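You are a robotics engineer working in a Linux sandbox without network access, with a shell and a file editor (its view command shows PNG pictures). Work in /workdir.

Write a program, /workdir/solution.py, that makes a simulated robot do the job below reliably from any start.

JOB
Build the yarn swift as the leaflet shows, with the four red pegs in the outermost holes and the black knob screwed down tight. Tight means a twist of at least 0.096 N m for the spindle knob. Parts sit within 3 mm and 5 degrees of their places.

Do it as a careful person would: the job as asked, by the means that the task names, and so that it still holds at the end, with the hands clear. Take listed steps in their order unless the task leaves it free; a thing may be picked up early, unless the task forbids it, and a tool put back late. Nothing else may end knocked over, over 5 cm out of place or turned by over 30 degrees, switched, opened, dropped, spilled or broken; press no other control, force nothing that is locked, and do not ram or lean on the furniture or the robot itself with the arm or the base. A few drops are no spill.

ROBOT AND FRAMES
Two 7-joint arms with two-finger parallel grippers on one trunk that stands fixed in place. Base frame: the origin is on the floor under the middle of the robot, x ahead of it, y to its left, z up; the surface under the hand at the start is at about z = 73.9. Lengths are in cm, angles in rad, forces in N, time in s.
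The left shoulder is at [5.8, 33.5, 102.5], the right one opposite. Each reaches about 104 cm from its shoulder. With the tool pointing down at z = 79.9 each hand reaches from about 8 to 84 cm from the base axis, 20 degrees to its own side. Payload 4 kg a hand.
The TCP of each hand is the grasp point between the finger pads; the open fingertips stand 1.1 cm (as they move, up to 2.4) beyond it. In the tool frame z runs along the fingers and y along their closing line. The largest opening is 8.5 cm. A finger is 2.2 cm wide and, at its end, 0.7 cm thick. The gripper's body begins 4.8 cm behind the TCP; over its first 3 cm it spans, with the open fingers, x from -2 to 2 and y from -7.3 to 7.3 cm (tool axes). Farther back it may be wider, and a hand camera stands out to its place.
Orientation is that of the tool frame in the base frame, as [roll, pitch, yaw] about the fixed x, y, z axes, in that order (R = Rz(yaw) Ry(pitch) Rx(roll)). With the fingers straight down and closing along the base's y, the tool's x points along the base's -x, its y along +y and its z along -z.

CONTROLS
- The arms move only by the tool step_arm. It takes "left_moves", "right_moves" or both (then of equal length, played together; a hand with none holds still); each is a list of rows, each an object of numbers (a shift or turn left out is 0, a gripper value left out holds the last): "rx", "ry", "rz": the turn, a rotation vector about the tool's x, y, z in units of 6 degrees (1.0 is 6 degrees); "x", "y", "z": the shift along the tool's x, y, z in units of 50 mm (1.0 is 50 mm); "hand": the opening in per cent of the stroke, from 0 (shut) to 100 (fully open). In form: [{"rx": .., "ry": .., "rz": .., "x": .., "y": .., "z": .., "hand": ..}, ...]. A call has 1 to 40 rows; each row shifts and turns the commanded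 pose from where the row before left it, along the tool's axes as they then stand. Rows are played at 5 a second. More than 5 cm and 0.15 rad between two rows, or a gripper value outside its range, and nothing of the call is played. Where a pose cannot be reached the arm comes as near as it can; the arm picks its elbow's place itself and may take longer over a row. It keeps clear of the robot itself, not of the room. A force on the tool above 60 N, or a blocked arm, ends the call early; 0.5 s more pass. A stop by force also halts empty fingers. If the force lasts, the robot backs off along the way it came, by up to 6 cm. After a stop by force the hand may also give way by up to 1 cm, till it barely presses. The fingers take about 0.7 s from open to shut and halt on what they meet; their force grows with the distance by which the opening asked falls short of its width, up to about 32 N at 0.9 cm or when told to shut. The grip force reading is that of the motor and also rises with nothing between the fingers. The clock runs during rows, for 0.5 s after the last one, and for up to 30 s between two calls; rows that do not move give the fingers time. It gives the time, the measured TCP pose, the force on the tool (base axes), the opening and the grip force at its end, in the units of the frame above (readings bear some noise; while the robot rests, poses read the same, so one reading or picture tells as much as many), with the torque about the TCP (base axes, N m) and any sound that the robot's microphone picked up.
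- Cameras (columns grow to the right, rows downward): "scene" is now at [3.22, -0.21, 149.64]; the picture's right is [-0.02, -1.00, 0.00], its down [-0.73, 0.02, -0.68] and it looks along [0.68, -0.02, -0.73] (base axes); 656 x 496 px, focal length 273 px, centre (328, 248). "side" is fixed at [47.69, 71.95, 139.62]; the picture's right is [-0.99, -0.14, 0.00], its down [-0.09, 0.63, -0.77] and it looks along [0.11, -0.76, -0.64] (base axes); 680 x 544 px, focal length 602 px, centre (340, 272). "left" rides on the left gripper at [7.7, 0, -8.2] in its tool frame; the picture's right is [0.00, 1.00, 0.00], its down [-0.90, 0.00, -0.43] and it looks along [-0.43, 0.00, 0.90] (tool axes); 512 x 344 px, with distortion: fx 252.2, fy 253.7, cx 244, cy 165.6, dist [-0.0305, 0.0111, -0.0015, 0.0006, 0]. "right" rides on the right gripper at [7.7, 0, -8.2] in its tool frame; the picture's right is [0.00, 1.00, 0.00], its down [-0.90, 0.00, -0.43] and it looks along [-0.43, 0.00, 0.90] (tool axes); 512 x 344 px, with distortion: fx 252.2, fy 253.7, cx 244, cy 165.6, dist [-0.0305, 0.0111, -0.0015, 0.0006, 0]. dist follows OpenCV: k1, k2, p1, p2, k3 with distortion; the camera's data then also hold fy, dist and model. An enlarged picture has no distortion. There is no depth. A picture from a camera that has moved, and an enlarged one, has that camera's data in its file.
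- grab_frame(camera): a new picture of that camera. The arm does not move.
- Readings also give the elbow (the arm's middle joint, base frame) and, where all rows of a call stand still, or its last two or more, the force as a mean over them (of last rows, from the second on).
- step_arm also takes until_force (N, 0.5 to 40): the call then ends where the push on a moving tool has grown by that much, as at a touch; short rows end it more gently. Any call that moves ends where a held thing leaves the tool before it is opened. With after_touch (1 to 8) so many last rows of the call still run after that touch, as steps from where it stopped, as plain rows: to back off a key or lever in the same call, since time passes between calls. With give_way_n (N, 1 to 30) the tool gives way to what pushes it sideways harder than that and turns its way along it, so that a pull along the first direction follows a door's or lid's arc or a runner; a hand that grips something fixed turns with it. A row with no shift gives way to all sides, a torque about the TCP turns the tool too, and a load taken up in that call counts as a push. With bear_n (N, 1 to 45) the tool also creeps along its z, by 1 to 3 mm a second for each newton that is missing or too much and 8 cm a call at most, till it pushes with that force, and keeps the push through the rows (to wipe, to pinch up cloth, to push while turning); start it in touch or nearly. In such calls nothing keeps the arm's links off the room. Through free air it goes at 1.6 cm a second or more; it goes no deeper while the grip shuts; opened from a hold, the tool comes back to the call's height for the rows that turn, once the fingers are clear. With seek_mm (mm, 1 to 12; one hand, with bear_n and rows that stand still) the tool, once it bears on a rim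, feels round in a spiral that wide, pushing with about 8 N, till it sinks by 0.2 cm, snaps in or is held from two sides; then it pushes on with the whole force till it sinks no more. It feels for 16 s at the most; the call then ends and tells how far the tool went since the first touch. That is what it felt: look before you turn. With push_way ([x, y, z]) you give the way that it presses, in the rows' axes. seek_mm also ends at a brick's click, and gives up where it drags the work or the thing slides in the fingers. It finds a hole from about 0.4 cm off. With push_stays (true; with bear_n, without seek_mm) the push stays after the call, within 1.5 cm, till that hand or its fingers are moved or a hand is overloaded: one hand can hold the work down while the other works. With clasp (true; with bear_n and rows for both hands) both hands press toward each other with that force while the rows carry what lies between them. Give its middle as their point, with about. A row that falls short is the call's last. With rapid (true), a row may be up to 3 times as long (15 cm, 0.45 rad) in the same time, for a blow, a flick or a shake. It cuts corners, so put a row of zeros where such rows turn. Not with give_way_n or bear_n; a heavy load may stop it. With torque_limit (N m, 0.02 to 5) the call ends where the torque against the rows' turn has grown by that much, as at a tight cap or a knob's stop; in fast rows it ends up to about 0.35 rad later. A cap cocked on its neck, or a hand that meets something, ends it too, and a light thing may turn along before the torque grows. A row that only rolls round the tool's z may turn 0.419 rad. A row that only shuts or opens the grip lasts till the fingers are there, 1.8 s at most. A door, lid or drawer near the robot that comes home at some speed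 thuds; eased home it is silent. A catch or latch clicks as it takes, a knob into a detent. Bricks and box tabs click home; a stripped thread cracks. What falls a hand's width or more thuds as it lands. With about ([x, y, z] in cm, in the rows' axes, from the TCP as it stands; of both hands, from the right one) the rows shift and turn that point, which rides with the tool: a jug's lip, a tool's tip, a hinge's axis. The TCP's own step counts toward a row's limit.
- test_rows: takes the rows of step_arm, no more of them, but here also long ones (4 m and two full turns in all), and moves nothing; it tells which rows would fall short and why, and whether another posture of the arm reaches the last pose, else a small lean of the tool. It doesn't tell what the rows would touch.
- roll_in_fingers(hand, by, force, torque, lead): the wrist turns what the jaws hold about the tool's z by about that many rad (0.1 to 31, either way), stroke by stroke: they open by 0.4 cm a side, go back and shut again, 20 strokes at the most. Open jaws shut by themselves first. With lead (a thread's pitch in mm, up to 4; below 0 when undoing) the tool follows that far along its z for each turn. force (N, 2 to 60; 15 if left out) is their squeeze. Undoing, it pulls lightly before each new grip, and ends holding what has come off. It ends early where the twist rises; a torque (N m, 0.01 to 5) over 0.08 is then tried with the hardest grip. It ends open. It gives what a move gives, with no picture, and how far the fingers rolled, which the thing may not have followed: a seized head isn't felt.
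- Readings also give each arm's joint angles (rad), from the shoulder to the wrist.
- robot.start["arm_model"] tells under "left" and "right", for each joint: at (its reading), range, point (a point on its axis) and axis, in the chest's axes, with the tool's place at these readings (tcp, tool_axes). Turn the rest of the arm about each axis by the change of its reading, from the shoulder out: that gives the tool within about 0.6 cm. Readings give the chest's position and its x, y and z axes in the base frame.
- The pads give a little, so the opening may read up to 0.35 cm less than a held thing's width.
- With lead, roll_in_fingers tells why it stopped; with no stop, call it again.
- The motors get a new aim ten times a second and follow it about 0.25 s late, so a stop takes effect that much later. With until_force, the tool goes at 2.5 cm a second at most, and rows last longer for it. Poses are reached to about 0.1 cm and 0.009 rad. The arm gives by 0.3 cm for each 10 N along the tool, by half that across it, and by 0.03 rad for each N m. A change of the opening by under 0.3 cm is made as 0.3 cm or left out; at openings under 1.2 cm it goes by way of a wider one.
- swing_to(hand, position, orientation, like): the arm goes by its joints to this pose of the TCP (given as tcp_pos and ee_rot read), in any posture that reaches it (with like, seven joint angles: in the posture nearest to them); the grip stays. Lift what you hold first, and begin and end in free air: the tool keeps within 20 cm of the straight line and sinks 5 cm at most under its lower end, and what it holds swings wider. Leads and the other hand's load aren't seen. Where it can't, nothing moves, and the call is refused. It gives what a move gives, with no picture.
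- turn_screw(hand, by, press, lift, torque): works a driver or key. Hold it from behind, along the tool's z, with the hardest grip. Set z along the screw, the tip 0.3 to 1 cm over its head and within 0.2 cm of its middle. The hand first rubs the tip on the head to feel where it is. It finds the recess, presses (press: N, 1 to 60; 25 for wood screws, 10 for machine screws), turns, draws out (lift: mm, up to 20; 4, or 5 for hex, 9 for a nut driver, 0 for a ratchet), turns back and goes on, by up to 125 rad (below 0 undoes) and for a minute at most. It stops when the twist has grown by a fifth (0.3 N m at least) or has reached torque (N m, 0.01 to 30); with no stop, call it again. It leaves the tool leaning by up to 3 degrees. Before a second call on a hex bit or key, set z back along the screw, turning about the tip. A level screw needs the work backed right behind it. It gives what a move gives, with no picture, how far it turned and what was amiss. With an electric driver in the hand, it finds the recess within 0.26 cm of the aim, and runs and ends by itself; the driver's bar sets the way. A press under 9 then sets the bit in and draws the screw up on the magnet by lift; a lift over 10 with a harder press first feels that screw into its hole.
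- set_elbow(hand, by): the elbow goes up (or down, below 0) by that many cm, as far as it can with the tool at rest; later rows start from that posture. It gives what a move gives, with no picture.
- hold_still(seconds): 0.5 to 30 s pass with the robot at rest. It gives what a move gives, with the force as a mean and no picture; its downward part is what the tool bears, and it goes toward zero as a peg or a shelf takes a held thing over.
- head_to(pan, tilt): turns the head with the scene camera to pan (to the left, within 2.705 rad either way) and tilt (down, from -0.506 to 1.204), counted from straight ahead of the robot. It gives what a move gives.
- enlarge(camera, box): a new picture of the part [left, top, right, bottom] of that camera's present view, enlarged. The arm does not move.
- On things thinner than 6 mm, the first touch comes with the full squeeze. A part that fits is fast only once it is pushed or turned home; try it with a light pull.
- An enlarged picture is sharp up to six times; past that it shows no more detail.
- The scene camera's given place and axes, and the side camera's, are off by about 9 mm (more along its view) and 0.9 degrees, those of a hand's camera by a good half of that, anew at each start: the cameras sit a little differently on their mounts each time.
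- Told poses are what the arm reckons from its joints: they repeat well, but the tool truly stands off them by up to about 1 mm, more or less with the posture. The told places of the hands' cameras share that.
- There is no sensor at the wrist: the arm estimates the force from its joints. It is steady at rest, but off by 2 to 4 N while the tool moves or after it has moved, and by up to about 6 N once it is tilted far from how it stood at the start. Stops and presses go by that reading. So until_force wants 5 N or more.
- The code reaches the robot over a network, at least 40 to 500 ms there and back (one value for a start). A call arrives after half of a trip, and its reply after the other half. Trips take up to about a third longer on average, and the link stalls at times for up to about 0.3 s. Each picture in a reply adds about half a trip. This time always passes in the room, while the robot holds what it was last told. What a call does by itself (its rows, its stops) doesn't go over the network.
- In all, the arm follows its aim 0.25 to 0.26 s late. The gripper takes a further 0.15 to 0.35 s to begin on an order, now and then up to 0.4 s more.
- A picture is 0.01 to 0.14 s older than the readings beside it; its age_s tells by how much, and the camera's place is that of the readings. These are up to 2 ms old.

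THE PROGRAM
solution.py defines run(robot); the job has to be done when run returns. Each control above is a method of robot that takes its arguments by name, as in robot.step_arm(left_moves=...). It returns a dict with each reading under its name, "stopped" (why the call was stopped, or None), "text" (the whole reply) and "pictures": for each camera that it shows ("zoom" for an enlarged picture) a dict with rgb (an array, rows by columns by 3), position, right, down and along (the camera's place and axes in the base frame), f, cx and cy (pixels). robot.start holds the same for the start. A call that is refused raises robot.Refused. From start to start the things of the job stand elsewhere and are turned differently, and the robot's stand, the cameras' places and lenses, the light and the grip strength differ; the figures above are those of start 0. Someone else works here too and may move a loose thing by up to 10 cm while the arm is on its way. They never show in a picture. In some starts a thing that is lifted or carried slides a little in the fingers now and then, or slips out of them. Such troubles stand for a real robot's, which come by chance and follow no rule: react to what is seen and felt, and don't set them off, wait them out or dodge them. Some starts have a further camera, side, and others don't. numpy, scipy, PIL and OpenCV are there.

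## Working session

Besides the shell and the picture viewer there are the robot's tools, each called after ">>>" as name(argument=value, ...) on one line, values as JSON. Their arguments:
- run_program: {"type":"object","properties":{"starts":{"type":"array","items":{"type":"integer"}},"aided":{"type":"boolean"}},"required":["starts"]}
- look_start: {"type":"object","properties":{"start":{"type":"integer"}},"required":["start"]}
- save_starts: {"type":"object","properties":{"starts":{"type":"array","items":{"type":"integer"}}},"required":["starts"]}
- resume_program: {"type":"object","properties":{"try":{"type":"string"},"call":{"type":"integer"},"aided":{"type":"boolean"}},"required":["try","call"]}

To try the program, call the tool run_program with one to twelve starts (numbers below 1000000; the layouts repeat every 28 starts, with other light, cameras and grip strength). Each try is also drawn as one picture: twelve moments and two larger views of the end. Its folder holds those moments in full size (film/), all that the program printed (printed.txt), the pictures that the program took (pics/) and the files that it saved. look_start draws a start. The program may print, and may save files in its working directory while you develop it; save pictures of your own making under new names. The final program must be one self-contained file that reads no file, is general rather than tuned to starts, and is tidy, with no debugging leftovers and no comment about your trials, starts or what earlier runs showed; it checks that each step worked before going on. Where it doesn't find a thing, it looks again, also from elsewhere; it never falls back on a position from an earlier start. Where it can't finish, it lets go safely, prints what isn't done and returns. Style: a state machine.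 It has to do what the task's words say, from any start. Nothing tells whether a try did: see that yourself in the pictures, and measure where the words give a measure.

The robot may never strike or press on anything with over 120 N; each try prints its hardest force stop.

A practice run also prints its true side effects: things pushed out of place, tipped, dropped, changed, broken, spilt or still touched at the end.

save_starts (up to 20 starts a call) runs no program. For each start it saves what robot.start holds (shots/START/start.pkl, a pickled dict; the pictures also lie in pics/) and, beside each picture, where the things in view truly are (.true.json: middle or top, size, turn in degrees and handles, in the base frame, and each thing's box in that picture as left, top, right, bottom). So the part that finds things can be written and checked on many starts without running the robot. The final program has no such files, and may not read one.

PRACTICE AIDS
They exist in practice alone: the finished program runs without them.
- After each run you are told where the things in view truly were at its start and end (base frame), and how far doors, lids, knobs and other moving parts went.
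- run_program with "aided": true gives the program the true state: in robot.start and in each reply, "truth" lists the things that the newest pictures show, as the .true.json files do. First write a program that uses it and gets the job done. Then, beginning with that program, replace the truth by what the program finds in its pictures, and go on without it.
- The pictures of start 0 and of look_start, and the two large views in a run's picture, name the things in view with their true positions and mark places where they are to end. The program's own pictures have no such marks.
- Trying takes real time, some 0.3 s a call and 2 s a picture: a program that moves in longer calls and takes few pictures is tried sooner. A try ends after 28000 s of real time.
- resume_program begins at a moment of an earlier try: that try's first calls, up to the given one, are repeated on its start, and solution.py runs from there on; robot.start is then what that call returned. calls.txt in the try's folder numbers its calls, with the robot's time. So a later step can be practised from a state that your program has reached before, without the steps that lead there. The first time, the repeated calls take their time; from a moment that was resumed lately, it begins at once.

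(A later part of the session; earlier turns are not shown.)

```bash
cd /workdir && cat src/e_find.py src/f_arm.py
```

```text
# ---------------------------------------------------------------- the work place

CELL = 0.25  # cm a pixel in views from above
TRAY_HALF, RIM_HEIGHT, RIM_WIDTH, TRAY_FLOOR = (15.0, 40.5), 0.45, 0.9, 0.6
BEHIND_TRAY = 15  # the hands keep within this of the tray's far side, clear of the leaflet

# Log of red over green, of blue over green and of brightness, each against the mat's: middle and spread.
COLOURS = {
    "mat": ((0, 0, 0), (0.08, 0.09, 0.5)),
    "foot": ((0.38, -0.18, 0.65), (0.17, 0.2, 0.35)),
    "pale": ((0.38, -0.16, 0.7), (0.17, 0.2, 0.35)),
    "dark": ((0.42, 0.0, 0.0), (0.2, 0.2, 0.35)),
    "collar": ((0.12, 0.22, 0.9), (0.14, 0.2, 0.4)),
    "knob": ((0.15, 0.24, -0.3), (0.14, 0.15, 0.7)),
    "peg": ((1.3, 0, -0.2), (0.42, 9, 0.9)),
}


def tones(rgb):
    logs = np.log(rgb + 6)
    return np.stack([logs[..., 0] - logs[..., 1], logs[..., 2] - logs[..., 1], np.log(rgb.mean(-1) + 6)], -1)


def likeness(against_mat, kind):
    middle, spread = COLOURS[kind]
    return np.exp(-0.5 * length((against_mat - middle) / spread) ** 2).astype(np.float32)


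def plan_grid(centre, heading, half, cell=CELL):
    """Places on a level rectangle, as a picture whose columns run along `heading`."""
    along, across = np.meshgrid(*[cell * np.arange(-int(size / cell), int(size / cell) + 1) for size in half],
                                indexing="ij")
    return centre + along[..., None] * level(heading) + across[..., None] * level(heading + np.pi / 2)


class Tray:
    """The green mat: its middle, the heading of its short side and its half sizes."""

    def __init__(self, view, height):
        grid, offsets = plan_grid((65, 0, height), 0, (40, 85)), plan_grid(np.zeros(3), 0, (50, 50))
        seen = tones(view.sample(view.project(grid)))
        self.half, best = np.array(TRAY_HALF), -np.inf
        for heading in np.arange(-40, 41, 2) * DEG:  # the mat is less red than the table round it
            margin = (self.half - abs(offsets @ turn(UP * heading))[..., :2]).min(-1)
            inner, outer = margin > 0, (margin < 0) & (margin > -5)
            contrast = cv2.filter2D(seen[..., 0], -1, outer / outer.sum() - inner / inner.sum())
            if contrast.max() > best:
                best, self.centre, self.heading = contrast.max(), grid.reshape(-1, 3)[contrast.argmax()], heading
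        mat = self.margin(grid) > 0
        for _ in range(3):
            green = likeness(seen - np.median(seen[mat], axis=0), "mat") * (self.margin(grid) > -3)
            mat = cv2.morphologyEx(green, cv2.MORPH_OPEN, np.ones((3, 3))) > 0.2
            if not mat.any():
                raise Setback("the tray is not in sight")
            corners = cv2.boxPoints(cv2.minAreaRect(grid[mat][:, :2].astype(np.float32)))
            short, long = sorted(np.diff(corners[:3], axis=0), key=length)
            self.centre, self.heading = np.r_[corners.mean(0), height], nearest(bearing(short), 0, np.pi)
            self.half = np.array([length(short), length(long)]) / 2
        if max(abs(self.half / TRAY_HALF - 1)) > 0.15:
            raise Setback("the tray is not seen whole")

    @property
    def pose(self):
        return pose(self.centre, turn(UP * self.heading))

    def grid(self, beyond, cell=CELL):
        return plan_grid(self.centre, self.heading, self.half + beyond, cell)

    def margin(self, points):
        """How far inside the rim the points lie."""
        return (self.half - abs((points - self.centre) @ turn(UP * self.heading))[..., :2]).min(-1)

    def floor(self, points):
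        """The height of the mat, the rim or the table under the points."""
        margin = self.margin(points)
        return self.centre[2] + np.where(margin > 0, 0, np.where(margin > -RIM_WIDTH, RIM_HEIGHT, -TRAY_FLOOR))

    def surfaced(self, part, eye):
        """A part that was fitted too deep, brought up onto the mat or the table along the line of sight."""
        sunk = self.centre[2] - TRAY_FLOOR * (self.margin(part.shape).min() < -RIM_WIDTH) - part.shape[:, 2].min()
        return part.moved((eye - part.middle) * max(sunk, 0) / (eye - part.middle)[2])


class Obstacles:
    """The tray and things on it, as upright columns to keep clear of."""

    def __init__(self, tray, things):
        rows = np.array([column for thing in things for column in thing.columns()]).reshape(-1, 6)
        self.starts, ends = rows[:, :2] @ (1, 1j), rows[:, 2:4] @ (1, 1j)
        self.tray, self.runs, self.radii, self.tops = tray, ends - self.starts + 1e-6, rows[:, 4], rows[:, 5]

    def beside(self, points):
        """How far each point lies outside each column, seen from above."""
        offsets = points[:, None, :2] @ (1, 1j) - self.starts
        return abs(offsets - np.clip((offsets * self.runs ** -1).real, 0, 1) * self.runs) - self.radii

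    def room(self, points):
        """The least gap between the points and the columns, with some allowance for sideways errors."""
        behind = self.tray.half[0] + BEHIND_TRAY - ((points - self.tray.centre) @ level(self.tray.heading)).max()
        low = points[points[:, 2] < self.tops.max(initial=0) + 4]
        return np.maximum(self.beside(low) - 0.25, low[:, 2:] - self.tops).min(initial=behind)

    def ground(self, points, margin=0.0):
        """The height of the highest thing under each point, or within `margin` of it."""
        return np.maximum(self.tray.floor(points), ((self.beside(points) < margin) * self.tops).max(1, initial=0))

    def rise(self, points, margin):
        """How far the points have to go up to clear everything by `margin`."""
        return max(0.0, (self.ground(points, margin) + margin - points[:, 2]).max())


# ---------------------------------------------------------------- finding things

SURE = 0.6  # the share of its outline that has to show of a part in its expected place

# Length, width and height of the patch that each thing makes.
PATCHES = {"foot": (14, 14, 2), "pale": (42, 3.2, 1.5), "dark": (42, 3.2, 1.5),
           "collar": (3.2, 3.2, 1), "knob": (3.2, 3.2, 1.7), "peg": (7, 1.6, 0.9)}
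LOOK_ALIKES = {"peg": "peg", "knob": "dark"}


def sure(part):
    if part.quality < SURE:
        raise Setback(f"the {part.kind} is not seen clearly")
    return part


def likeliest(fits):
    """Of fits that are made one by one, the first that is clearly right, or else the best, if there is any."""
    best = None
    for part in fits:
        best = part if best is None or part.quality > best.quality else best
        if best.quality > best.clear:
            break
    return best


def patches(kind, view, tray, known, count):
    """Middles and headings of the likeliest patches of the kind's colour and size, apart from known things."""
    long, wide, height = PATCHES[kind]
    mat = tray.grid(-2, 2.0).reshape(-1, 3)
    mat = mat[view.shows(mat, known)]
    if len(mat) < 10:
        return []
    image = likeness(tones(view.rgb) - np.median(tones(view.sample(view.project(mat)[None]))[0], axis=0), kind)
    for part in known:
        for corners in (part.world(solid.corners) for solid in part.solids):
            if LOOK_ALIKES.get(kind) == part.kind and view.depth(corners).min() > 3:
                cv2.fillConvexPoly(image, cv2.convexHull(view.project(corners).round().astype(np.int32)), 0)
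    grid = tray.grid(BEHIND_TRAY + 5) + UP * height
    above = view.sample(view.project(grid), np.pad(image[1:-1, 1:-1], 1))
    offsets = plan_grid(np.zeros(3), tray.heading, [long / 2 + 1.75] * 2)
    headings = np.arange(0, np.pi, wide / long / 2) if long > wide else np.zeros(1)
    scores = []
    for heading in headings:
        along, across = abs(offsets @ level(heading)), abs(offsets @ level(heading + np.pi / 2))
        outside = np.hypot(np.maximum(along - (long - wide) / 2, 0), across) - wide / 2
        inner, outer = outside < -0.2, (outside > 0.4) & (outside < 1.5)
        scores.append(cv2.filter2D(above, -1, (inner / inner.sum() - outer / outer.sum()).astype(np.float32)))
    score, way = np.max(scores, axis=0), np.argmax(scores, axis=0)
    found = []
    while len(found) < count and score.max() > 0.12:
        peak = np.unravel_index(score.argmax(), score.shape)
        found.append((grid[peak], headings[way[peak]]))
        along, across = (abs((grid - grid[peak]) @ level(found[-1][1] + quarter)) for quarter in (0, np.pi / 2))
        score[(along < 0.7 * long) & (across < wide)] = 0
    return found


def attitudes(kind, heading):
    """The ways in which a kind of thing may rest, the usual one first: its axes and the height of its middle."""
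    def tipped(towards, angle=90):
        return turn(UP * towards) @ turn([0, angle * DEG, 0])

    if kind == "collar":
        return [(np.eye(3), COLLAR_HEIGHT / 2)] + [(tipped(step * 30 * DEG), 1.63) for step in range(6)]
    if kind == "knob":
        return ([(tipped(0, angle), KNOB_HEIGHT / 2) for angle in (0, 180)]
                + [(tipped(step * 30 * DEG, 82), 1.5) for step in range(12)])
    if kind == "peg":
        return [(np.eye(3), PEG_HEIGHT / 2 + 0.1), (tipped(heading), 0.88), (tipped(heading + np.pi), 0.88)]
    if kind == "foot":
        return [(np.eye(3), SPINDLE_TOP / 2)] + [(tipped(step * 60 * DEG, 9), SPINDLE_TOP / 2 + 1) for step in range(6)]
    flat = turn(UP * heading)
    return [(flat, BAR_HEIGHT / 2)] + [(flat @ turn(AHEAD * roll * DEG), 1.5) for roll in (90, 25, -25, 65, -65)]


def marks(bar, view, hidden_by):
    """For each point on the bar's ends and holes, whether the view shows it."""
    edges = Edges(bar, view, hidden_by)
    on_marks = abs(edges.points[:, 1]) < BAR_WIDTH / 2 - 0.1
    return edges.match(0.06).found[on_marks] if on_marks.any() else np.zeros(0)


def settle_bar(bar, views, shift, hidden_by, height):
    """Fits a bar; since long edges prove little, its ends and holes decide how far along and which way up it lies."""
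    axes, tilt = turn(UP * bar.heading), np.array([4 * height, 3 * height, 3 * shift]) * DEG
    best = bar = fit(bar, views, (shift, shift, height), tilt, axes, hidden_by=hidden_by)
    shown, eye = marks(bar, views[0], hidden_by), bar.local(views[0].eye)
    rolls = (0, np.pi) if abs(eye[2] - BAR_HEIGHT / 2) > 0.45 * abs(eye[1]) else (0,)
    for roll in rolls if np.sum(shown - 0.7) < 12 else ():
        twin = bar.moved(spin=turn(roll * bar.pose[:3, 0]), about=bar.middle)
        twin = fit(twin, views, (2.5, shift / 2, height / 2), tilt / 4, axes, hidden_by=hidden_by)
        twin_shown = marks(twin, views[0], hidden_by)
        if np.sum(twin_shown - 0.6) > np.sum(shown - 0.6) + 3:
            best, shown = twin, twin_shown
    best.quality *= np.sqrt((shown.sum() + 3) / (len(shown) + 5))
    return best


def settle(part, views, shift, hidden_by, height=0.3):
    """Fits a part that rests somewhere near where it is thought to be."""
    if isinstance(part, Bar):
        return settle_bar(part, views, shift, hidden_by, height)
    spread = (shift, shift, height)
    if abs(part.axis[2]) > 0.998:
        plumb = part.moved(spin=turn(np.cross(part.axis, UP * part.axis[2])), about=part.middle)
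        return fit(plumb, views, spread, hidden_by=hidden_by)
    return fit(part, views, spread, np.array([5, 5, 10]) * DEG, turn(UP * bearing(part.axis)), hidden_by=hidden_by)


def fit_whole_bar(bar, view, shift, axes):
    """Fits a bar that may be a hole or more out of place along its length."""
    step = (HOLE_PLACES[1] - HOLE_PLACES[0]) * bar.pose[:3, 0]
    for sides in ([0], [-1, 0, 1], [0]):
        bar = max((fit(bar.moved(side * step), [view], shift, [1.2 * DEG] * 3, axes) for side in sides),
                  key=lambda part: part.quality)
    return bar


def candidates(kind, patch, view, scene):
    """Fits of the kind at a patch, in each attitude and on each surface along that line of sight."""
    (spot, heading), known, scale = patch, scene.things(), scene.scale
    ground = Obstacles(scene.tray, [thing for thing in known if thing.kind not in ("collar", "knob", "peg")]).ground
    surfaces = sorted({*ground(line(spot, view.on_plane(view.project(spot), spot[2] + 10), 1.0)).round(1)})
    for (axes, height), surface in itertools.product(attitudes(kind, heading), surfaces):
        part = new_part(kind, pose(axes=axes), scale)
        over_patch = (SPINDLE_TOP / 2 - PATCHES[kind][2]) * (kind == "foot")
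        middle = view.on_plane(view.project(spot), surface + height * scale - over_patch)
        if abs(ground(middle[None], 0.5)[0] - surface) < 1.6:
            part = part.moved(middle + UP * over_patch - part.middle)
            part = settle(part, [view], 0.7, known, 1.2 if isinstance(part, Bar) else 0.4)
            part.quality -= scene.doubt(part) + 0.4 * max(0, 0.75 - view.shows(part.shape, known).mean())
            yield scene.tray.surfaced(part, view.eye)


def search(camera, whole, kind, scene):
    """A thing of this kind that the camera sees apart from the known ones, or None."""
    long, wide, _ = PATCHES[kind]

    def fits():
        for patch in patches(kind, whole, scene.tray, scene.things(), 3):
            ends = patch[0] + np.outer((-1, 1), level(patch[1])) * (long - wide) / 2
            view = camera.look(np.vstack([around(end, wide / 2 + 1.5) for end in ends]))
            yield from candidates(kind, patch, view, scene)

    part = likeliest(fits())
    return part if part and part.quality > part.likely else None


# ---------------------------------------------------------------- the arms

class Stance(NamedTuple):
    """A pose of the tool; unless it is banked, its fingers close along a level line."""
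    place: np.ndarray
    heading: float
    lean: float
    bank: float = 0.0

    @classmethod
    def of(cls, tool, near_heading):
        return cls(tool[:3, 3], nearest(bearing(-tool[:3, 0]), near_heading), -np.arcsin(tool[2, 0]),
                   np.arctan2(-tool[2, 1], -tool[2, 2]))

    @property
    def tool(self):
        return pose(self.place, tool_axes(self.heading, self.lean) @ turn(AHEAD * self.bank))

    def shifted(self, by):
        return self._replace(place=self.place + by)

    def advanced(self, by):
        return self.shifted(self.tool[:3, 2] * by)

    def at_least(self, height):
        return self.shifted(UP * max(0, height - self.place[2]))

    def way_to(self, goal, step, swing):
        turned = length(np.subtract(goal[1:], self[1:]))
        count = int(max(length(goal.place - self.place) / step, turned / swing)) + 1
        return [Stance(*(a + (b - a) * k / count for a, b in zip(self, goal))) for k in range(1, count + 1)]


def row(shift=np.zeros(3), spin=np.zeros(3)):
    return dict(zip(("x", "y", "z", "rx", "ry", "rz"), np.r_[shift / 5, spin / (6 * DEG)].tolist()))


class Arm:
    """One arm with its camera; `load` is the part that it holds, posed in the tool's frame."""
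    UPPER_ARM, FOREARM, HAND = 42.1, 31.45, 31.0
    REACH, ROLL, LEAST_BEND, MOST_BEND = 71.0, 130 * DEG, 15 * DEG, 110 * DEG
    FINEST_SHIFT, FINEST_TILT = 0.075, 0.4 * DEG  # poses are reached only to about a millimetre and half a degree

    def __init__(self, robot, side):
        self.robot, self.side, self.sign = robot, side, 1 if side == "left" else -1
        self.shoulder = np.array([6.0, 33.3 * self.sign, 102.5])
        self.rest = Stance(np.array([30.0, 55.0 * self.sign, 105.0]), np.pi + self.sign * 20 * DEG, 0.0)
        self.camera, self.mount, self.load, self.taken_upright = Camera(robot, side), None, None, False
        self.read(robot.start)

    def read(self, reply):
        place, angles, self.opening, joints = (np.array(reply[f"{self.side}_{name}"], float)
                                               for name in ("tcp_pos", "ee_rot", "width", "joint angles"))
        tool = pose(place, Rotation.from_euler("xyz", angles).as_matrix())
        flipped = abs(joints[4]) > np.pi / 2
        self.twisted = flipped or abs(joints[2]) > 2
        self.stance = Stance.of(tool, self.inward(place) - self.sign * joints[6] * (not flipped))
        self.mount = seen_from(tool, self.camera.told) if self.mount is None else self.mount
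        self.camera.told = tool @ self.mount
        self.camera.hidden_by = [Fingers(tool, self.opening)]
        return reply

    @property
    def tool(self):
        """The tool's pose by the last reading or, more finely, by the last picture of the hand's camera."""
        return self.camera.told @ np.linalg.inv(self.mount)

    @property
    def held(self):
        return self.load.at(self.tool @ self.load.pose)

    @held.setter
    def held(self, part):
        self.load = part.at(seen_from(self.tool, part.pose))

    def span(self, point):
        return length((point - self.shoulder)[..., :2])

    def inward(self, point):
        """The heading at which the wrist's roll is in the middle of its range."""
        return bearing(point - self.shoulder) + np.pi

    def standing(self, place, heading, lean):
        return Stance(place, nearest(heading, self.inward(place)), lean)

    def wrist(self, stance):
        """The wrist's place, from the shoulder."""
        return stance.place - self.HAND * stance.tool[:3, 2] - self.shoulder

    def stretch(self, stance):
        return length(self.wrist(stance))

    def bend(self, stance):
        """By how much the hand points lower than the forearm, with the elbow up."""
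        wrist, stretch, fingers = self.wrist(stance), self.stretch(stance), stance.tool[:3, 2]
        cosine = (stretch ** 2 + self.FOREARM ** 2 - self.UPPER_ARM ** 2) / (2 * stretch * self.FOREARM)
        return np.arcsin(wrist[2] / stretch) + np.arcsin(np.clip(cosine, -1, 1)) + tipping(-fingers, bearing(wrist))

    def raised(self, stance, height):
        """The stance at this height at least, leaning back on the way up as far as the arm needs."""
        high = stance.at_least(height)
        leans = np.linspace(stance.lean, stance.lean - 2 * DEG * (high.place[2] - stance.place[2]), 8)
        return next((option for option in (high._replace(lean=lean) for lean in leans)
                     if self.bend(option) < self.MOST_BEND and self.stretch(option) < self.REACH), high)

    def reaches(self, stance, rise=8.0):
        return (abs(stance.heading - self.inward(stance.place)) < self.ROLL
                and self.stretch(stance) > 28 and self.stretch(stance.shifted(UP * rise)) < self.REACH)

    def rows(self, stances, step, swing):
        rows, tool = [], self.tool
        for start, end in zip((self.stance, *stances), stances):
            for stance in start.way_to(end, step, swing):
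                change, tool = seen_from(tool, stance.tool), stance.tool
                rows.append(row(change[:3, 3], turn_vector(change[:3, :3])))
        return rows

    def can_pass(self, *stances):
        reply = self.robot.test_rows(**{f"{self.side}_moves": self.rows(stances, 12, 0.5)[:40]})
        return "every row is in reach" in reply["text"]

    def step(self, rows, **options):
        return self.read(self.robot.step_arm(**{f"{self.side}_moves": rows}, **options))["stopped"]

    def play(self, rows, touch=None):
        """Plays the rows and comes to rest; with `touch` (N), returns True where it stopped at a contact."""
        rows = rows + [row()] * 3
        for first in range(0, len(rows), 40):
            stopped = self.step(rows[first:first + 40], **({"until_force": touch} if touch else {}))
            self.check_load()
            if stopped and touch:
                return True
            if stopped:
                raise Setback(f"the {self.side} arm was stopped: {stopped}")
        return False

    def move(self, *stances, step=3.0, touch=None):
        touched = self.play(self.rows(stances, step, 0.13), touch)
        if not touched and length(self.stance.place - stances[-1].place) > 1.2:
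            raise Setback(f"the {self.side} arm fell short")

    def retire(self, height):
        """Goes up and to rest, with its joints in their usual posture."""
        self.play(self.rows([self.raised(self.stance, height)], 3.0, 0.13))
        direct = self.can_pass(self.rest)
        if direct:
            self.move(self.rest, step=4.0)
        if self.twisted or not direct:
            self.untwist()
            self.move(self.rest, step=4.0)

    def untwist(self):
        """Straightens the wrist, so that the joints can swing back while the hand hardly moves."""
        straight = Stance(self.shoulder + (45, 0, 14), np.pi, -65 * DEG)
        self.play(self.rows([self.stance._replace(place=straight.place), straight], 4.0, 0.13))
        self.read(self.robot.swing_to(hand=self.side, position=straight.place.tolist(), like=[0, 0, 0, 2, 0, 0, 0],
                                      orientation=Rotation.from_matrix(straight.tool[:3, :3]).as_euler("xyz").tolist()))

    def nudge(self, shift=np.zeros(3), spin=np.zeros(3)):
        """A small step that leaves the rest of the commanded pose just as it is."""
        self.play([row(shift @ self.tool[:3, :3], spin @ self.tool[:3, :3])])

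    def align(self, axis, shift=np.zeros(3)):
        """A small step that also tilts the load about its lower end, if it is out of line with the axis."""
        spin = np.cross(self.held.axis, axis)
        spin *= length(spin) > self.FINEST_TILT
        self.nudge(shift + np.cross(spin, self.tool[:3, 3] - self.held.place), spin)

    def trim(self, aside):
        """Moves the load's lower end sideways, a peg's the last bit by a slight tilt; False if it is there."""
        if length(aside) > self.FINEST_SHIFT:
            self.nudge(aside)
        elif length(aside) > 0.03 and self.load.kind == "peg":
            self.nudge(spin=np.cross(aside, UP) / (self.tool[2, 3] - self.held.place[2]))
        else:
            return False
        return True

    def grip(self, *openings):
        if abs(self.opening - openings[-1]) > 0.3:
            self.step([{"hand": 100 * opening / WIDE_OPEN} for opening in openings])

    def take(self, part):
        self.grip(0)
        self.held, self.taken_upright = part.gripped(self.tool), part.upright

    def note_load(self, seen):
        """Takes the load to sit as it was seen; of a peg that has not clearly slid, the grip tells the tilt better."""
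        spin = np.cross(seen.axis, self.held.axis)
        slight = seen.kind == "peg" and length(spin) < (2 if self.taken_upright else 0.4) * DEG
        self.held = seen.moved(spin=turn(spin * slight), about=seen.world(UP * TENON))

    def holds(self):
        width = BAR_HEIGHT if abs(self.load.axis[1]) > 0.7 else GRIPS[self.load.kind][1]
        return abs(self.opening - width * self.load.scale) < 0.5

    def check_load(self):
        if self.load and not self.holds():
            raise Setback(f"the {self.load.kind} is not in the hand")

    def wait(self, seconds):
        self.read(self.robot.hold_still(seconds=seconds))
```

```bash
cd /workdir && cat src/g_plan.py src/h_scene.py src/j_watch.py
```

```text
# ---------------------------------------------------------------- planning

LEANS = np.array([0, -8, -15, -22, -28, -34]) * DEG
WIDE_LEANS = np.arange(-60, 41, 5) * DEG  # for a part that has fallen over


def may_lean(lean):
    return WIDE_LEANS[0] - 3 * DEG < lean < WIDE_LEANS[-1] + 3 * DEG


def opening_for(part):
    return GRIPS[part.kind][1] * part.scale + 1.5


class Planner:
    """Chooses how an arm takes a part and how it sets it down, among obstacles."""

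    def __init__(self, obstacles, part, slide=0.0):
        self.obstacles, self.part, self.slide = obstacles, part, slide
        self.hand = gripper_skin(opening_for(part))

    def strain(self, arm, stance, coming_from):
        """The cost of a stance; infinite where it is out of reach or the open hand has no room."""
        if not (may_lean(stance.lean) and arm.reaches(stance)):
            return np.inf
        room = self.obstacles.room(carried(stance.tool, self.hand))
        easy_lean = -15 * DEG if self.part.kind == "peg" else 0
        return np.inf if room < 0.05 else (
            ((stance.lean - easy_lean) / (20 * DEG)) ** 2 + 3 * max(0, 1.2 - room) ** 2
            + ((stance.heading - arm.inward(stance.place)) / (90 * DEG)) ** 2
            + 0.5 * min(abs(stance.heading - coming_from), 0.5) + 2 * (arm.bend(stance) < arm.LEAST_BEND))

    def grasp(self, arm, heading, lean, goal):
        """The stance that takes the part with the fingertips clear of the ground here and at the goal."""
        part, axes = self.part, tool_axes(heading, lean)
        height, width, bite = np.array(GRIPS[part.kind]) * part.scale
        if isinstance(part, Bar):  # an overturned one leaves the usual grip to the hand that takes it over
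            side = np.sign(part.pose[:3, 0] @ level(heading)) * (-1 if part.overturned else 1)
            point = carried(part.pose, (side * (BAR_GRIP + self.slide), 0, height))
        else:
            point = carried(part.pose, (0, 0, height + self.slide))
        pads = point + np.outer((-0.5, 0.5), axes[:, 1]) * opening_for(part)
        depth = point[2] - max(part.shape[:, 2].min(), *self.obstacles.tray.floor(pads)) - 0.2
        last_lean = lean + part.tipped(heading) * goal.upright
        if depth < 0.1 + 0.45 * abs(np.sin(2 * lean)) or not may_lean(last_lean):
            return None
        bite = min(bite, (depth - PAD * abs(np.sin(lean))) / np.cos(lean))
        if goal.upright:
            bite = min(bite, (height - 0.2 - PAD * abs(np.sin(last_lean))) / np.cos(last_lean))
        return arm.standing(point + axes[:, 2] * (bite - fingertip(width)), heading, lean)

    @staticmethod
    def placing(arm, load, goal, heading):
        """The stance near this heading in which the load comes to stand as the goal does."""
        def held(lean):
            return load.at(pose(axes=tool_axes(heading, lean)) @ load.pose)

        lean = nearest(held(0).tipped(heading) - goal.tipped(heading), 0)
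        if isinstance(load, Bar):
            heading += nearest(goal.heading - held(lean).heading, 0, np.pi)
            return arm.standing(goal.middle - tool_axes(heading, lean) @ load.middle, heading, lean)
        return arm.standing(goal.place - tool_axes(heading, lean) @ load.place, heading, lean)

    def placings(self, arm, load, goal, coming_from):
        """The possible placings with their costs, the best first."""
        stances = (self.placing(arm, load, goal, heading) for heading in goal.headings())
        costs = ((self.strain(arm, stance, coming_from), stance) for stance in stances)
        return cheapest(entry for entry in costs if entry[0] < np.inf)

    def transfers(self, arms, goal):
        """The possible ways to bring the part to the goal, as (cost, arm, grasp, placing), the best first."""
        found = []
        for arm, lean in itertools.product(arms, LEANS if self.part.axis[2] > 0.9 else WIDE_LEANS):
            grasps = filter(None, (self.grasp(arm, heading, lean, goal) for heading in self.part.headings()))
            costs = [(self.strain(arm, grasp, arm.stance.heading), grasp) for grasp in grasps]
            for cost, grasp in cheapest(costs)[:2]:
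                if cost < np.inf:
                    load = self.part.at(seen_from(grasp.tool, self.part.pose))
                    cost += 0.5 * (length(arm.stance.place - grasp.place) > 20)
                    cost += 3 * (arm.sign * load.axis[1] < -0.7)  # a bar's holes had best face the other hand
                    found += [(cost + more, arm, grasp, placing)
                              for more, placing in self.placings(arm, load, goal, grasp.heading)[:1]]
        return cheapest(found)


def lookouts(arm, point, across, tray, things):
    """Stances from which the arm's camera sees a point from low down, best at right angles to `across`."""
    lean, slope = 25 * DEG, 0.32
    obstacles, hand, sights = Obstacles(tray, things), gripper_skin(WIDE_OPEN), point + ring(1.5, 1.0, 12)
    found = []
    for heading, distance in itertools.product(np.arange(36) * 10 * DEG, range(36, 72, 7)):
        eye = point + distance * (slope * UP - level(heading))
        stance = arm.standing(eye - tool_axes(heading, lean) @ arm.mount[:3, 3], heading, lean)
        on_own_side = arm.sign * (eye - point)[1] > 8
        if on_own_side and arm.reaches(stance, 0) and obstacles.room(carried(stance.tool, hand)) > 3.5:
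            hidden = np.any([thing.hides(eye, sights) for thing in things], axis=0).mean()
            found.append((4 * np.cos(heading - across) ** 2 + distance / 20 + 10 * hidden, stance))
    return [stance for _, stance in cheapest(found)]


def free_spots(obstacles, radius, cell):
    """Places on the mat with this much room round them."""
    spots = obstacles.tray.grid(-radius, cell).reshape(-1, 3)
    return spots[obstacles.beside(spots).min(1) > radius]


def best_cross(arms, tray, spot, scale, things):
    """The cost and heading of the best way for the pale arm to lie on a spindle at this spot."""
    loose = [thing for thing in things if thing.kind not in ("foot", "collar", "pale")]
    beside_pale = Obstacles(tray, loose).beside
    beside_dark = Obstacles(tray, [thing for thing in loose if thing.kind != "dark"]).beside
    pegs = np.array([thing.place for thing in things if thing.kind == "peg"])
    pegger = min(arms, key=lambda arm: arm.span(pegs).sum())
    costs = {}
    for heading in np.arange(0, np.pi, 5 * DEG):
        ways = level(heading), level(heading + np.pi / 2)
        ends = np.array([[spot - way * scale * BAR_LENGTH / 2, spot + way * scale * BAR_LENGTH / 2] for way in ways])
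        gaps = np.array([beside(line(*pair, 1.0)).min() for beside, pair in zip((beside_pale, beside_dark), ends)])
        holes = spot + (ends.reshape(4, 3) - spot) * 2 * HOLE_PLACES[-1] / BAR_LENGTH
        costs[heading] = (25 * np.sum(np.maximum(0, 5.5 - gaps) ** 2) + 1000 * (gaps.min() < 2.2)
                          + np.sum(np.maximum(0, pegger.span(holes) - 72) ** 2)
                          + np.sum(np.maximum(0, -tray.margin(holes)) ** 2))
    return min(zip(costs.values(), costs))


def best_spot(arms, tray, foot, things):
    """Where the foot should stand, so that every part can be brought there and the knob screwed from above."""
    def cost(spot):
        if min(arm.span(spot) for arm in arms) > 67:
            return np.inf
        spans = [min(max(arm.span(spot), arm.span(thing.place)) for arm in arms)
                 for thing in things if thing.kind in ("collar", "knob", "dark")]
        moving = length((spot - foot.place)[:2])
        return (best_cross(arms, tray, spot, foot.scale, things)[0] + np.sum(np.maximum(0, np.array(spans) - 72) ** 2)
                + (moving > 0) * (250 + 5 * moving))

    spots = free_spots(Obstacles(tray, things), FOOT_RADIUS * foot.scale + 1.2, 1.5)
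    return min([foot.place] * bool(foot.upright) + list(spots), key=cost, default=foot.place)


# ---------------------------------------------------------------- the swift

class Seat(NamedTuple):
    """Where a part goes: on which part, where in that part's frame, and how far in from the first touch."""
    base: str
    place: tuple
    depth: float

    def mouth(self, base):
        return base.world(self.place + UP * self.depth)


def on_spindle(height, recess=0.0):
    return Seat("foot", (0, 0, height), SPINDLE_TOP - recess - height)


def in_hole(bar, side):
    return Seat(bar, (side * HOLE_PLACES[-1], 0, BAR_HEIGHT - TENON), TENON)


SEATS = {  # in the leaflet's order
    "collar": on_spindle(FOOT_HEIGHT),
    "pale": on_spindle(FOOT_HEIGHT + COLLAR_HEIGHT),
    "dark": on_spindle(FOOT_HEIGHT + COLLAR_HEIGHT, BAR_HEIGHT / 2),
    "knob": on_spindle(SPINDLE_TOP - 0.5),
    "peg 1": in_hole("dark", -1), "peg 2": in_hole("dark", 1),
    "peg 3": in_hole("pale", -1), "peg 4": in_hole("pale", 1),
}
THREAD_PITCH, THREAD_LENGTH = 0.125, 0.78


def kind_of(name):
    return name.split()[0]


class Scene:
    """What is known of the kit: where the loose parts were last seen, and what is put together."""

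    def __init__(self, tray, scale=1.0, bars=()):
        self.tray, self.scale = tray, scale
        self.loose = {bar.kind: Bar(bar.kind, bar.pose, scale) for bar in bars}
        self.seated, self.tight, self.cross_heading = [], False, 0.0
        self.dark_tip = 0.0  # a single peg may weigh its end of the dark arm down
        self.block = None
        self.doubted = []  # places at which a close look found nothing

    def missing(self):
        return [name for name in ("foot", *self.waiting()) if name not in self.loose]

    def waiting(self):
        return [name for name in SEATS if name not in self.seated]

    def forget(self, name):
        self.loose.pop(name, None)
        self.seated = [other for other in self.seated if other != name]

    def note_seated(self, name):
        self.forget(name)
        self.seated.append(name)

    def note_block(self):
        """Places the block by the pegs that stand in it."""
        places = [part.place for part in self.loose.values() if part.kind == "peg" and part.upright]
        if len(places) > 2:
            places = carried(np.linalg.inv(self.tray.pose), places) * (1, 1, 0)
            self.block = Block("block", self.tray.pose @ pose((places.min(0) + places.max(0)) / 2), self.scale)

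    def note_tray(self, tray):
        """Follows the tray, with all that is on it, if it has been shifted."""
        shift, turned = tray.pose @ np.linalg.inv(self.tray.pose), tray.heading - self.tray.heading
        if length(tray.centre - self.tray.centre) + abs(turned) * TRAY_HALF[1] > 1:
            self.block = self.block and self.block.at(shift @ self.block.pose)
            self.loose = {name: part.at(shift @ part.pose) for name, part in self.loose.items()}
            self.tray, self.cross_heading = tray, self.cross_heading + turned

    def doubt(self, part):
        """How much speaks against a thing that seems to be seen like this."""
        looked_in_vain = any(length((part.middle - place)[:2]) < 3 for place in self.doubted)
        return 0.06 * (not part.upright) + 0.01 * max(0, -self.tray.margin(part.middle)) + 0.12 * looked_in_vain

    def part(self, name):
        return self.on_seat(name) if name in self.seated else self.loose[name]

    def on_seat(self, name):
        seat, axes = SEATS[name], turn(UP * self.cross_heading)
        base = self.part(seat.base)
        place = base.world(seat.place - UP * THREAD_LENGTH * (name == "knob" and self.tight))
        if name == "dark":
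            axes = axes @ turn(UP * np.pi / 2) @ turn([0, self.dark_tip, 0])
        return new_part(kind_of(name), pose(place, base.pose[:3, :3] if isinstance(base, Bar) else axes), self.scale)

    def goal(self, name):
        """A part as it is to be held on its seat: level, even if that is tipped."""
        part = self.on_seat(name)
        return part.at(pose(part.place, turn(UP * bearing(part.pose[:3, 0]))))

    def after(self, turned=0.0, **moved):
        """The scene as it will be once the cross is turned or loose parts are moved."""
        twin = copy.copy(self)
        twin.cross_heading, twin.loose = self.cross_heading + turned, {**self.loose, **moved}
        return twin

    def with_cross(self, hub, heading):
        """The scene with the pale arm lying this way and, if that is elsewhere, the swift standing under this hub."""
        foot = self.loose["foot"]
        shift = (hub - foot.place) * (1, 1, 0)
        return self.after(nearest(heading - self.cross_heading, 0, np.pi),
                          foot=foot.moved(shift * (length(shift) > 0.5)))

    def things(self, *but):
        names = [*self.loose, *(self.seated if "foot" in self.loose else ())]
        return [self.part(name) for name in names if name not in but] + [self.block] * bool(self.block)

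    def obstacles(self, *but):
        return Obstacles(self.tray, self.things(*but))

    def spots(self, name, near):
        """The part as it might rest on free places of the mat, the nearest places first."""
        part, obstacles = new_part(kind_of(name), pose(), self.scale), self.obstacles(name)
        headings = {"peg": (0, 45, 90, 135), "pale": (90, 82, 98), "dark": (90, 82, 98)}.get(part.kind, (0,))
        count = 1 if part.kind in ("foot", "pale", "dark") else None
        ways = [way for heading in headings for way in attitudes(part.kind, self.tray.heading + heading * DEG)[:count]]
        ways = list({axes.tobytes(): (axes, height) for axes, height in ways}.values())
        places = free_spots(obstacles, *((2.5, 1.5) if isinstance(part, Bar) else (4.5, 3.0)))
        for place, (axes, height) in itertools.product(sorted(places, key=lambda place: length(place - near)), ways):
            spot = part.at(pose(place + (UP * height - axes[:, 2] * part.height / 2) * self.scale, axes))
            if obstacles.beside(spot.shape).min() > 1 and self.tray.margin(spot.shape).min() > 0.5:
                yield spot


# ---------------------------------------------------------------- watching a part go in

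class Watcher:
    """The free hand's camera, standing to one side, where it sees how high the arm's load is over its seat."""

    def __init__(self, camera, arm, scene, name):
        self.camera, self.arm, self.seat, self.bias = camera, arm, SEATS[name], np.zeros(3)
        self.base, self.others = scene.part(self.seat.base), scene.things(name, self.seat.base)
        self.on_base = seen_from(self.base.pose, scene.on_seat(name).pose)
        views = [self.look(self.base.shape), self.look(around(self.mouth, 4))]
        tilt = np.array([1, 2, 1.5] if isinstance(self.base, Bar) else [0.3, 0.3, 0]) * DEG
        self.base = sure(fit(self.base, views, [0.4] * 3, tilt, self.base.pose[:3, :3],
                             hidden_by=[arm.held if arm.load else scene.on_seat(name)]))
        self.outward = self.base.pose[:3, 0] * self.seat.place[0] * self.base.scale
        self.level = self.mouth[2] - self.outward[2] * (self.outward[2] > 0.12)  # a peg may tip the other end up

    @property
    def mouth(self):
        return self.seat.mouth(self.base)

    @property
    def axis(self):
        """The way that the seat points: up, or a little inward on the raised end of a bar."""
        return UP + self.outward * min(self.pressed + 0.1, 0) / HOLE_PLACES[-1] ** 2

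    @property
    def aside(self):
        """The level way from the load's lower end to the seat's axis."""
        return (self.mouth - self.axis * max(self.entered, 0) - self.arm.held.place) * (1, 1, 0)

    @property
    def entered(self):
        return self.mouth[2] - self.arm.held.place[2]

    @property
    def pressed(self):
        """How far the mouth lies under its height on a level base."""
        return self.level + self.bias[2] - self.mouth[2]

    def look(self, points):
        view = self.camera.look(points - self.bias)
        view.told = pose(self.bias) @ view.told
        view.hidden_by = view.hidden_by + self.arm.camera.hidden_by + self.others
        return view

    def agree_on(self, base):
        """From now on sees the seat just where another camera has measured it."""
        shift = self.seat.mouth(base) - self.mouth
        self.base, self.bias = self.base.moved(shift), self.bias + shift

    def follow(self):
        """Measures a base that may tip anew, and the load as far as it is in sight."""
        arm, base = self.arm, self.base
        own_eye, view, held = arm.camera.look().eye, self.look(around(self.mouth + 2 * UP, 3.5)), arm.held
        if isinstance(base, Bar):
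            self.base = sure(likeliest(fit(base, [view], [0.03] * 3, np.array([0.3, 0.7, 0.2]) * play * DEG,
                                           base.pose[:3, :3], hidden_by=[held], tries=play) for play in (1, 3)))
        own_sight = tool_axes(arm.stance.heading, -tipping(own_eye - held.middle, arm.stance.heading))
        free = self.entered < 0.5
        tilt = np.array([0.3, 3, 0.3]) * DEG * (held.kind != "peg" or self.entered < -0.2)
        seen = fit(held, [view], (0.12, 0.02, 0.3 if free else 0.01), tilt, own_sight, hidden_by=[self.base],
                   tries=int(free))
        if seen.quality > SURE:
            arm.note_load(seen)

    def height_of(self, part):
        """How far over its seat a part that was let go is seen to stand; infinite if it is not there."""
        goal = part.at(self.base.pose @ self.on_base)
        tilt = np.array([1, 1, 1.5]) * DEG * isinstance(part, Bar) + np.array([1, 1, 0]) * DEG * (part.kind == "peg")
        seen = fit(goal, [self.look(goal.close_up)], (0.08, 0.08, 0.5), tilt, about=goal.place,
                   hidden_by=[self.base.moved(-0.35 * UP)])
        miss = seen.place - goal.place
        return miss[2] if seen.quality > seen.likely and length(miss[:2]) < 0.4 else np.inf
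```

```bash
cd /workdir
cat src/b_parts.py
```

```text
# ---------------------------------------------------------------- the kit, at its nominal size

BAR_LENGTH, BAR_WIDTH, BAR_HEIGHT = 42.0, 3.05, 1.72
HOLE_PLACES, HOLE_RADIUS, BORE_RADIUS, NOTCH = (11.46, 15.28, 19.1), 0.508, 0.468, 1.6
FOOT_RADIUS, FOOT_HEIGHT, SPINDLE_TOP = 7.17, 2.26, 6.98
COLLAR_HEIGHT, KNOB_HEIGHT, PEG_HEIGHT, TENON = 1.52, 2.89, 8.56, 1.23
BLOCK_HALF, BLOCK_HEIGHT = 5.25, 1.4

# Turned parts: convex pieces, each a list of (radius, height) from the bottom up.
PROFILES = {
    "foot": [[(FOOT_RADIUS, 0.58), (FOOT_RADIUS, 1.86), (6.8, FOOT_HEIGHT)],
             [(0.38, FOOT_HEIGHT), (0.38, SPINDLE_TOP)]],
    "collar": [[(1.585, 0), (1.63, 0.05), (1.63, 1.47), (1.585, COLLAR_HEIGHT)]],
    "knob": [[(1.04, 0), (1.04, 1.53)], [(1.58, 1.53), (1.58, 2.6), (1.31, KNOB_HEIGHT)]],
    "peg": [[(0.35, 0), (0.48, 0.15), (0.48, TENON)], [(0.868, TENON), (0.727, 7.2)],
            [(0.727, 7.2), (0.895, 7.62), (0.858, 8.16), (0.49, PEG_HEIGHT)]],
}


class Part:
    """One thing of the kit; its origin is the middle of its underside."""
    overturned = False
    likely, clear = 0.53, 0.72  # shares of its outline that have to show for it to be found, and to leave no doubt

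    def __init__(self, kind, placed, scale):
        self.kind, self.pose, self.scale = kind, placed, scale
        self.quality = 0.0

    @property
    def place(self):
        return self.pose[:3, 3]

    @property
    def axis(self):
        return self.pose[:3, 2]

    @property
    def middle(self):
        return self.world(UP * self.height / 2)

    @property
    def upright(self):
        return self.axis[2] > 0.998

    @property
    def shape(self):
        """Points all over its outside."""
        return self.world(self.skin)

    @property
    def close_up(self):
        """What a close look at it has to show."""
        return np.vstack([self.world(self.focus), around(self.middle, max(3.0, self.height / 2))])

    def at(self, placed):
        twin = copy.copy(self)
        twin.pose = placed
        return twin

    def world(self, points):
        return carried(self.pose, np.asarray(points) * self.scale)

    def local(self, points):
        return carried(np.linalg.inv(self.pose), points) / self.scale

    def moved(self, shift=(0, 0, 0), spin=np.eye(3), about=np.zeros(3)):
        return self.at(pose(about + shift - spin @ about, spin) @ self.pose)

    def gripped(self, tool):
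        """The part as it lies once the tool's pads have squared and centred it."""
        closing = tool[:3, 1]
        return self.moved(closing * ((tool[:3, 3] - self.middle) @ closing),
                          turn(np.cross(self.flank(closing), closing)), self.middle)

    def hides(self, eye, points):
        eye, points = self.local(eye), self.local(points)
        return np.any([solid.blocks(eye, points, 0.15) for solid in self.solids], axis=0)


class Turned(Part):
    """The foot, the collar, the knob or a peg."""
    SOLIDS = {kind: [Solid(np.vstack([ring(*point) for point in piece])) for piece in pieces]
              for kind, pieces in PROFILES.items()}

    def __init__(self, kind, placed, scale):
        super().__init__(kind, placed, scale)
        self.solids, self.height = self.SOLIDS[kind], PROFILES[kind][-1][-1][1]
        rings = [ring(radius, height, 8 + int(5 * radius)) for piece in PROFILES[kind]
                 for lower, upper in zip(piece, piece[1:]) for radius, height in line(lower, upper, 1.5)]
        self.skin = np.vstack([np.zeros(3), *rings])
        self.focus = self.skin[self.skin[:, 2] < 3]

    def columns(self):
        """What it takes up, seen from above: rows of two end points, a radius and the height of the top."""
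        return [[*self.world(UP * piece[0][1])[:2], *self.world(UP * piece[-1][1])[:2],
                 max(piece)[0] * self.scale, self.world(solid.corners)[:, 2].max()]
                for piece, solid in zip(PROFILES[self.kind], self.solids)]

    def headings(self):
        """The headings with which a hand can hold it, its axis lying flat between the pads."""
        if abs(self.axis[2]) > 0.99:
            return np.arange(36) * 10 * DEG
        return bearing(self.axis) + np.array([0, np.pi])

    def flank(self, closing):
        """The way that the side faces on which a pad closes."""
        return closing - self.axis * (self.axis @ closing)

    def tipped(self, heading):
        return tipping(self.axis, heading)

    def outline(self, view):
        """Points on the edges that the view should show, and the edges' directions."""
        eye = self.local(view.eye)
        points, tangents = [], []
        for solid in self.solids:
            pixels = view.project(self.world(solid.corners)).astype(np.float32)
            order = cv2.convexHull(pixels, returnPoints=False).ravel()
            order = np.r_[order, order[0]]
            run = np.r_[0, np.cumsum(length(np.diff(pixels[order], axis=0)))]
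            marks = np.linspace(0, run[-1], int(np.clip(run[-1] / 4, 24, 140)), endpoint=False)
            side = np.searchsorted(run, marks, "right") - 1
            first, step = solid.corners[order[side]], np.diff(solid.corners[order], axis=0)[side]
            rim = first + step * ((marks - run[side]) / np.diff(run)[side])[:, None]
            free = np.ones(len(rim), bool)
            for other in self.solids:
                if other is not solid:
                    free &= ~other.blocks(eye, rim, 0.02, beyond=9.0)
            points.append(rim[free])
            tangents.append(step[free])
        if self.kind == "collar" and not 0 < eye[2] < COLLAR_HEIGHT:
            bore = ring(BORE_RADIUS, COLLAR_HEIGHT - 0.05 if eye[2] > 0 else 0.05, 36)
            points.append(bore)
            tangents.append(np.cross(UP, bore))
        if self.kind == "peg" and eye[2] - PEG_HEIGHT > 0.4 * length(eye[:2]):
            crown = ring(0.49, PEG_HEIGHT, 30)
            points.append(crown)
            tangents.append(np.cross(UP, crown))
        return np.vstack(points), np.vstack(tangents)


class Bar(Part):
    """One of the two arms, along its x axis: "pale" is notched above, "dark" below."""
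    height = BAR_HEIGHT
    likely, clear = 0.68, 0.88  # other things have straight edges too
    solids = [Solid(list(itertools.product((-BAR_LENGTH / 2, BAR_LENGTH / 2),
                                           (-BAR_WIDTH / 2, BAR_WIDTH / 2), (0, BAR_HEIGHT))))]
    holes = np.array([(side * x, 0, BAR_HEIGHT) for side in (-1, 1) for x in HOLE_PLACES])
    skin = np.vstack([line(corner, corner * (-1, 1, 1), 1.0) for corner in solids[0].corners[:4]])
    focus = solids[0].corners * (0.15, 1, 1)

    @property
    def heading(self):
        return bearing(self.pose[:3, 0])

    @property
    def overturned(self):
        return self.axis[2] < abs(self.pose[2, 1])

    def columns(self):
        stops = self.world(line(-AHEAD, AHEAD, 0.7) * (BAR_LENGTH / 2 - 0.5) + UP * BAR_HEIGHT / 2)
        half_high = abs(self.pose[2, 1:3]) @ (BAR_WIDTH, BAR_HEIGHT) * self.scale / 2
        return [[*start[:2], *end[:2], BAR_WIDTH / 2 * self.scale, max(start[2], end[2]) + half_high]
                for start, end in zip(stops, stops[1:])]

    def headings(self):
        return self.heading + np.array([0, np.pi])

    def flank(self, closing):
        return max((side * self.pose[:3, k] for side in (-1, 1) for k in (1, 2)), key=closing.dot)

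    def tipped(self, heading):
        return nearest(tipping(self.pose[:3, 0], heading) - np.pi / 2, 0, np.pi)

    def outline(self, view):
        eye = self.local(view.eye)
        x, y = BAR_LENGTH / 2, BAR_WIDTH / 2
        sides = [((end * x, 0.2 - y), (end * x, y - 0.2), end * eye[0] - x) for end in (-1, 1)]
        sides += [((end * (NOTCH + 0.3), side * y), (end * (x - 0.2), side * y), side * eye[1] - y)
                  for end in (-1, 1) for side in (-1, 1)]
        edges = [ring(HOLE_RADIUS, 0) + hole for hole in self.holes if eye[2] > BAR_HEIGHT + 0.15 * abs(eye[1])]
        in_notch = (self.kind == "pale") == (eye[2] > 0)
        if abs(eye[2] - BAR_HEIGHT / 2) > 1 + max(0.15 * abs(eye[1]), 0.7 * abs(eye[0]) * in_notch):
            edges.append(ring(BORE_RADIUS, BAR_HEIGHT * (0.5 if in_notch else eye[2] > 0)))
        on_rings = sum(map(len, edges))
        for (start, end, before), (height, above) in itertools.product(sides, ((0, -eye[2]),
                                                                               (BAR_HEIGHT, eye[2] - BAR_HEIGHT))):
            least, most = sorted((before, above))  # of a face seen at a grazing angle, either edge may show
            if most > 0.15 * abs(least) and not 0.025 * most < least < 0.15 * most:
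                edges.append(line((*start, height), (*end, height), 0.2))
        if not edges:
            return np.zeros((2, 0, 3))
        points, tangents = np.vstack(edges), np.vstack([np.gradient(edge, axis=0) for edge in edges])
        pixels_apart = np.where(np.arange(1, len(points)) < on_rings, 2.5, 10)
        run = np.cumsum(length(np.diff(view.project(self.world(points)), axis=0)) / pixels_apart)
        spaced = np.flatnonzero(np.diff(run // 1)) + 1
        return points[spaced], tangents[spaced]


class Block(Part):
    """The square block on the tray that the pegs come in."""
    height = BLOCK_HEIGHT
    skin = np.array(list(itertools.product((-BLOCK_HALF, BLOCK_HALF), (-BLOCK_HALF, BLOCK_HALF), (0, BLOCK_HEIGHT))))
    solids = [Solid(skin * (1, 1, 0.7))]  # a little low, so that it does not hide what lies on it

    def columns(self):
        rows = line((1 - BLOCK_HALF, 1 - BLOCK_HALF, BLOCK_HEIGHT), (1 - BLOCK_HALF, BLOCK_HALF - 1, BLOCK_HEIGHT), 2)
        return [[*start[:2], *end[:2], 1.15, end[2]]
                for start, end in zip(self.world(rows), self.world(rows * (-1, 1, 1)))]


def new_part(kind, placed, scale):
    return (Turned if kind in PROFILES else Bar)(kind, placed, scale)


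# ---------------------------------------------------------------- the gripper

WIDE_OPEN = 8.5
PAD = 1.1  # half the width of a finger

# For each kind: the height at which it is held, its width there, and how far the fingertips go past that.
GRIPS = {"foot": (5.0, 0.76, 2.0), "collar": (0.76, 3.26, 0.5), "knob": (2.07, 3.16, 0.7), "peg": (4.4, 1.6, 2.0),
         "pale": (0.86, BAR_WIDTH, 0.5), "dark": (0.86, BAR_WIDTH, 0.5)}
BAR_GRIP = 3.3  # an arm is held this far from its middle, so that the camera sees the spindle's hole
SLIDES = {"pale": (4.0,), "dark": (4.0,), "peg": (1.2, -1.0)}  # grips farther along, where the usual one has no room


def fingertip(opening):
    """How far the fingertips stand beyond the TCP."""
    return np.sqrt(5.715 ** 2 - ((opening - 1.25) / 2) ** 2) - 3.315


def gripper_pieces(opening):
    """Half of the hand as prisms along the tool's x: (x from, x to, outline in y and z)."""
    pad, tip = opening / 2, fingertip(opening)
    return [
        (-PAD, PAD, [(pad, tip - 3.75), (pad, tip), (pad + 0.75, tip), (pad + 0.75, tip - 3.75)]),
        (-0.8, 0.8, [(pad + 0.7, tip - 4), (pad + 0.7, tip - 0.6), (pad + 1.4, tip - 0.6),
                     (pad + 1.7, tip - 4)]),
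        (-1.5, 1.5, [(pad + 0.3, tip - 5.6), (pad + 0.3, tip - 3.6), (pad + 1.8, tip - 3.6),
                     (pad + 3.1, tip - 4.3), (7.0, -6.6), (7.0, -8)]),
        (-2.0, 2.0, [(0, -8), (0, -4.8), (3.8, -4.8), (3.8, -8)]),
        (-5.6, -3.0, [(0, -12.3), (0, -8.5), (1.5, -8.5), (1.5, -12.3)]),
        (6.5, 10.1, [(0, -11.7), (0, -8), (1.5, -8), (1.5, -11.7)]),
        (3.7, 8.1, [(0, -19), (0, -13.8), (5, -13.8), (5, -19)]),
    ]


def gripper_skin(opening):
    """Points all over the hand and its wrist, in the tool's frame."""
    hand = [(x, side * y, z) for back, front, outline in gripper_pieces(opening) for side in (-1, 1)
            for start, end in zip(outline, outline[1:] + outline[:1]) for y, z in line(start, end, 1.6)[1:]
            for x in np.linspace(back, front, int((front - back) / 1.6) + 2)]
    return np.vstack([hand, *(ring(np.interp(back, (13, 14, 28), (4, 4.8, 5.6)), -back, 18)
                              for back in range(8, 37, 2))])


class Fingers:
    """The fingers of a hand, as something that stands in a camera's way."""

    def __init__(self, tool, opening):
        self.to_tool = np.linalg.inv(tool)
        self.solids = [Solid([(x, side * y, z) for x in (back, front) for y, z in outline])
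                       for back, front, outline in gripper_pieces(opening)[:3] for side in (-1, 1)]

    def hides(self, eye, points):
        eye, points = carried(self.to_tool, eye), carried(self.to_tool, points)
        return np.any([solid.blocks(eye, points, 0.2) for solid in self.solids], axis=0)
```

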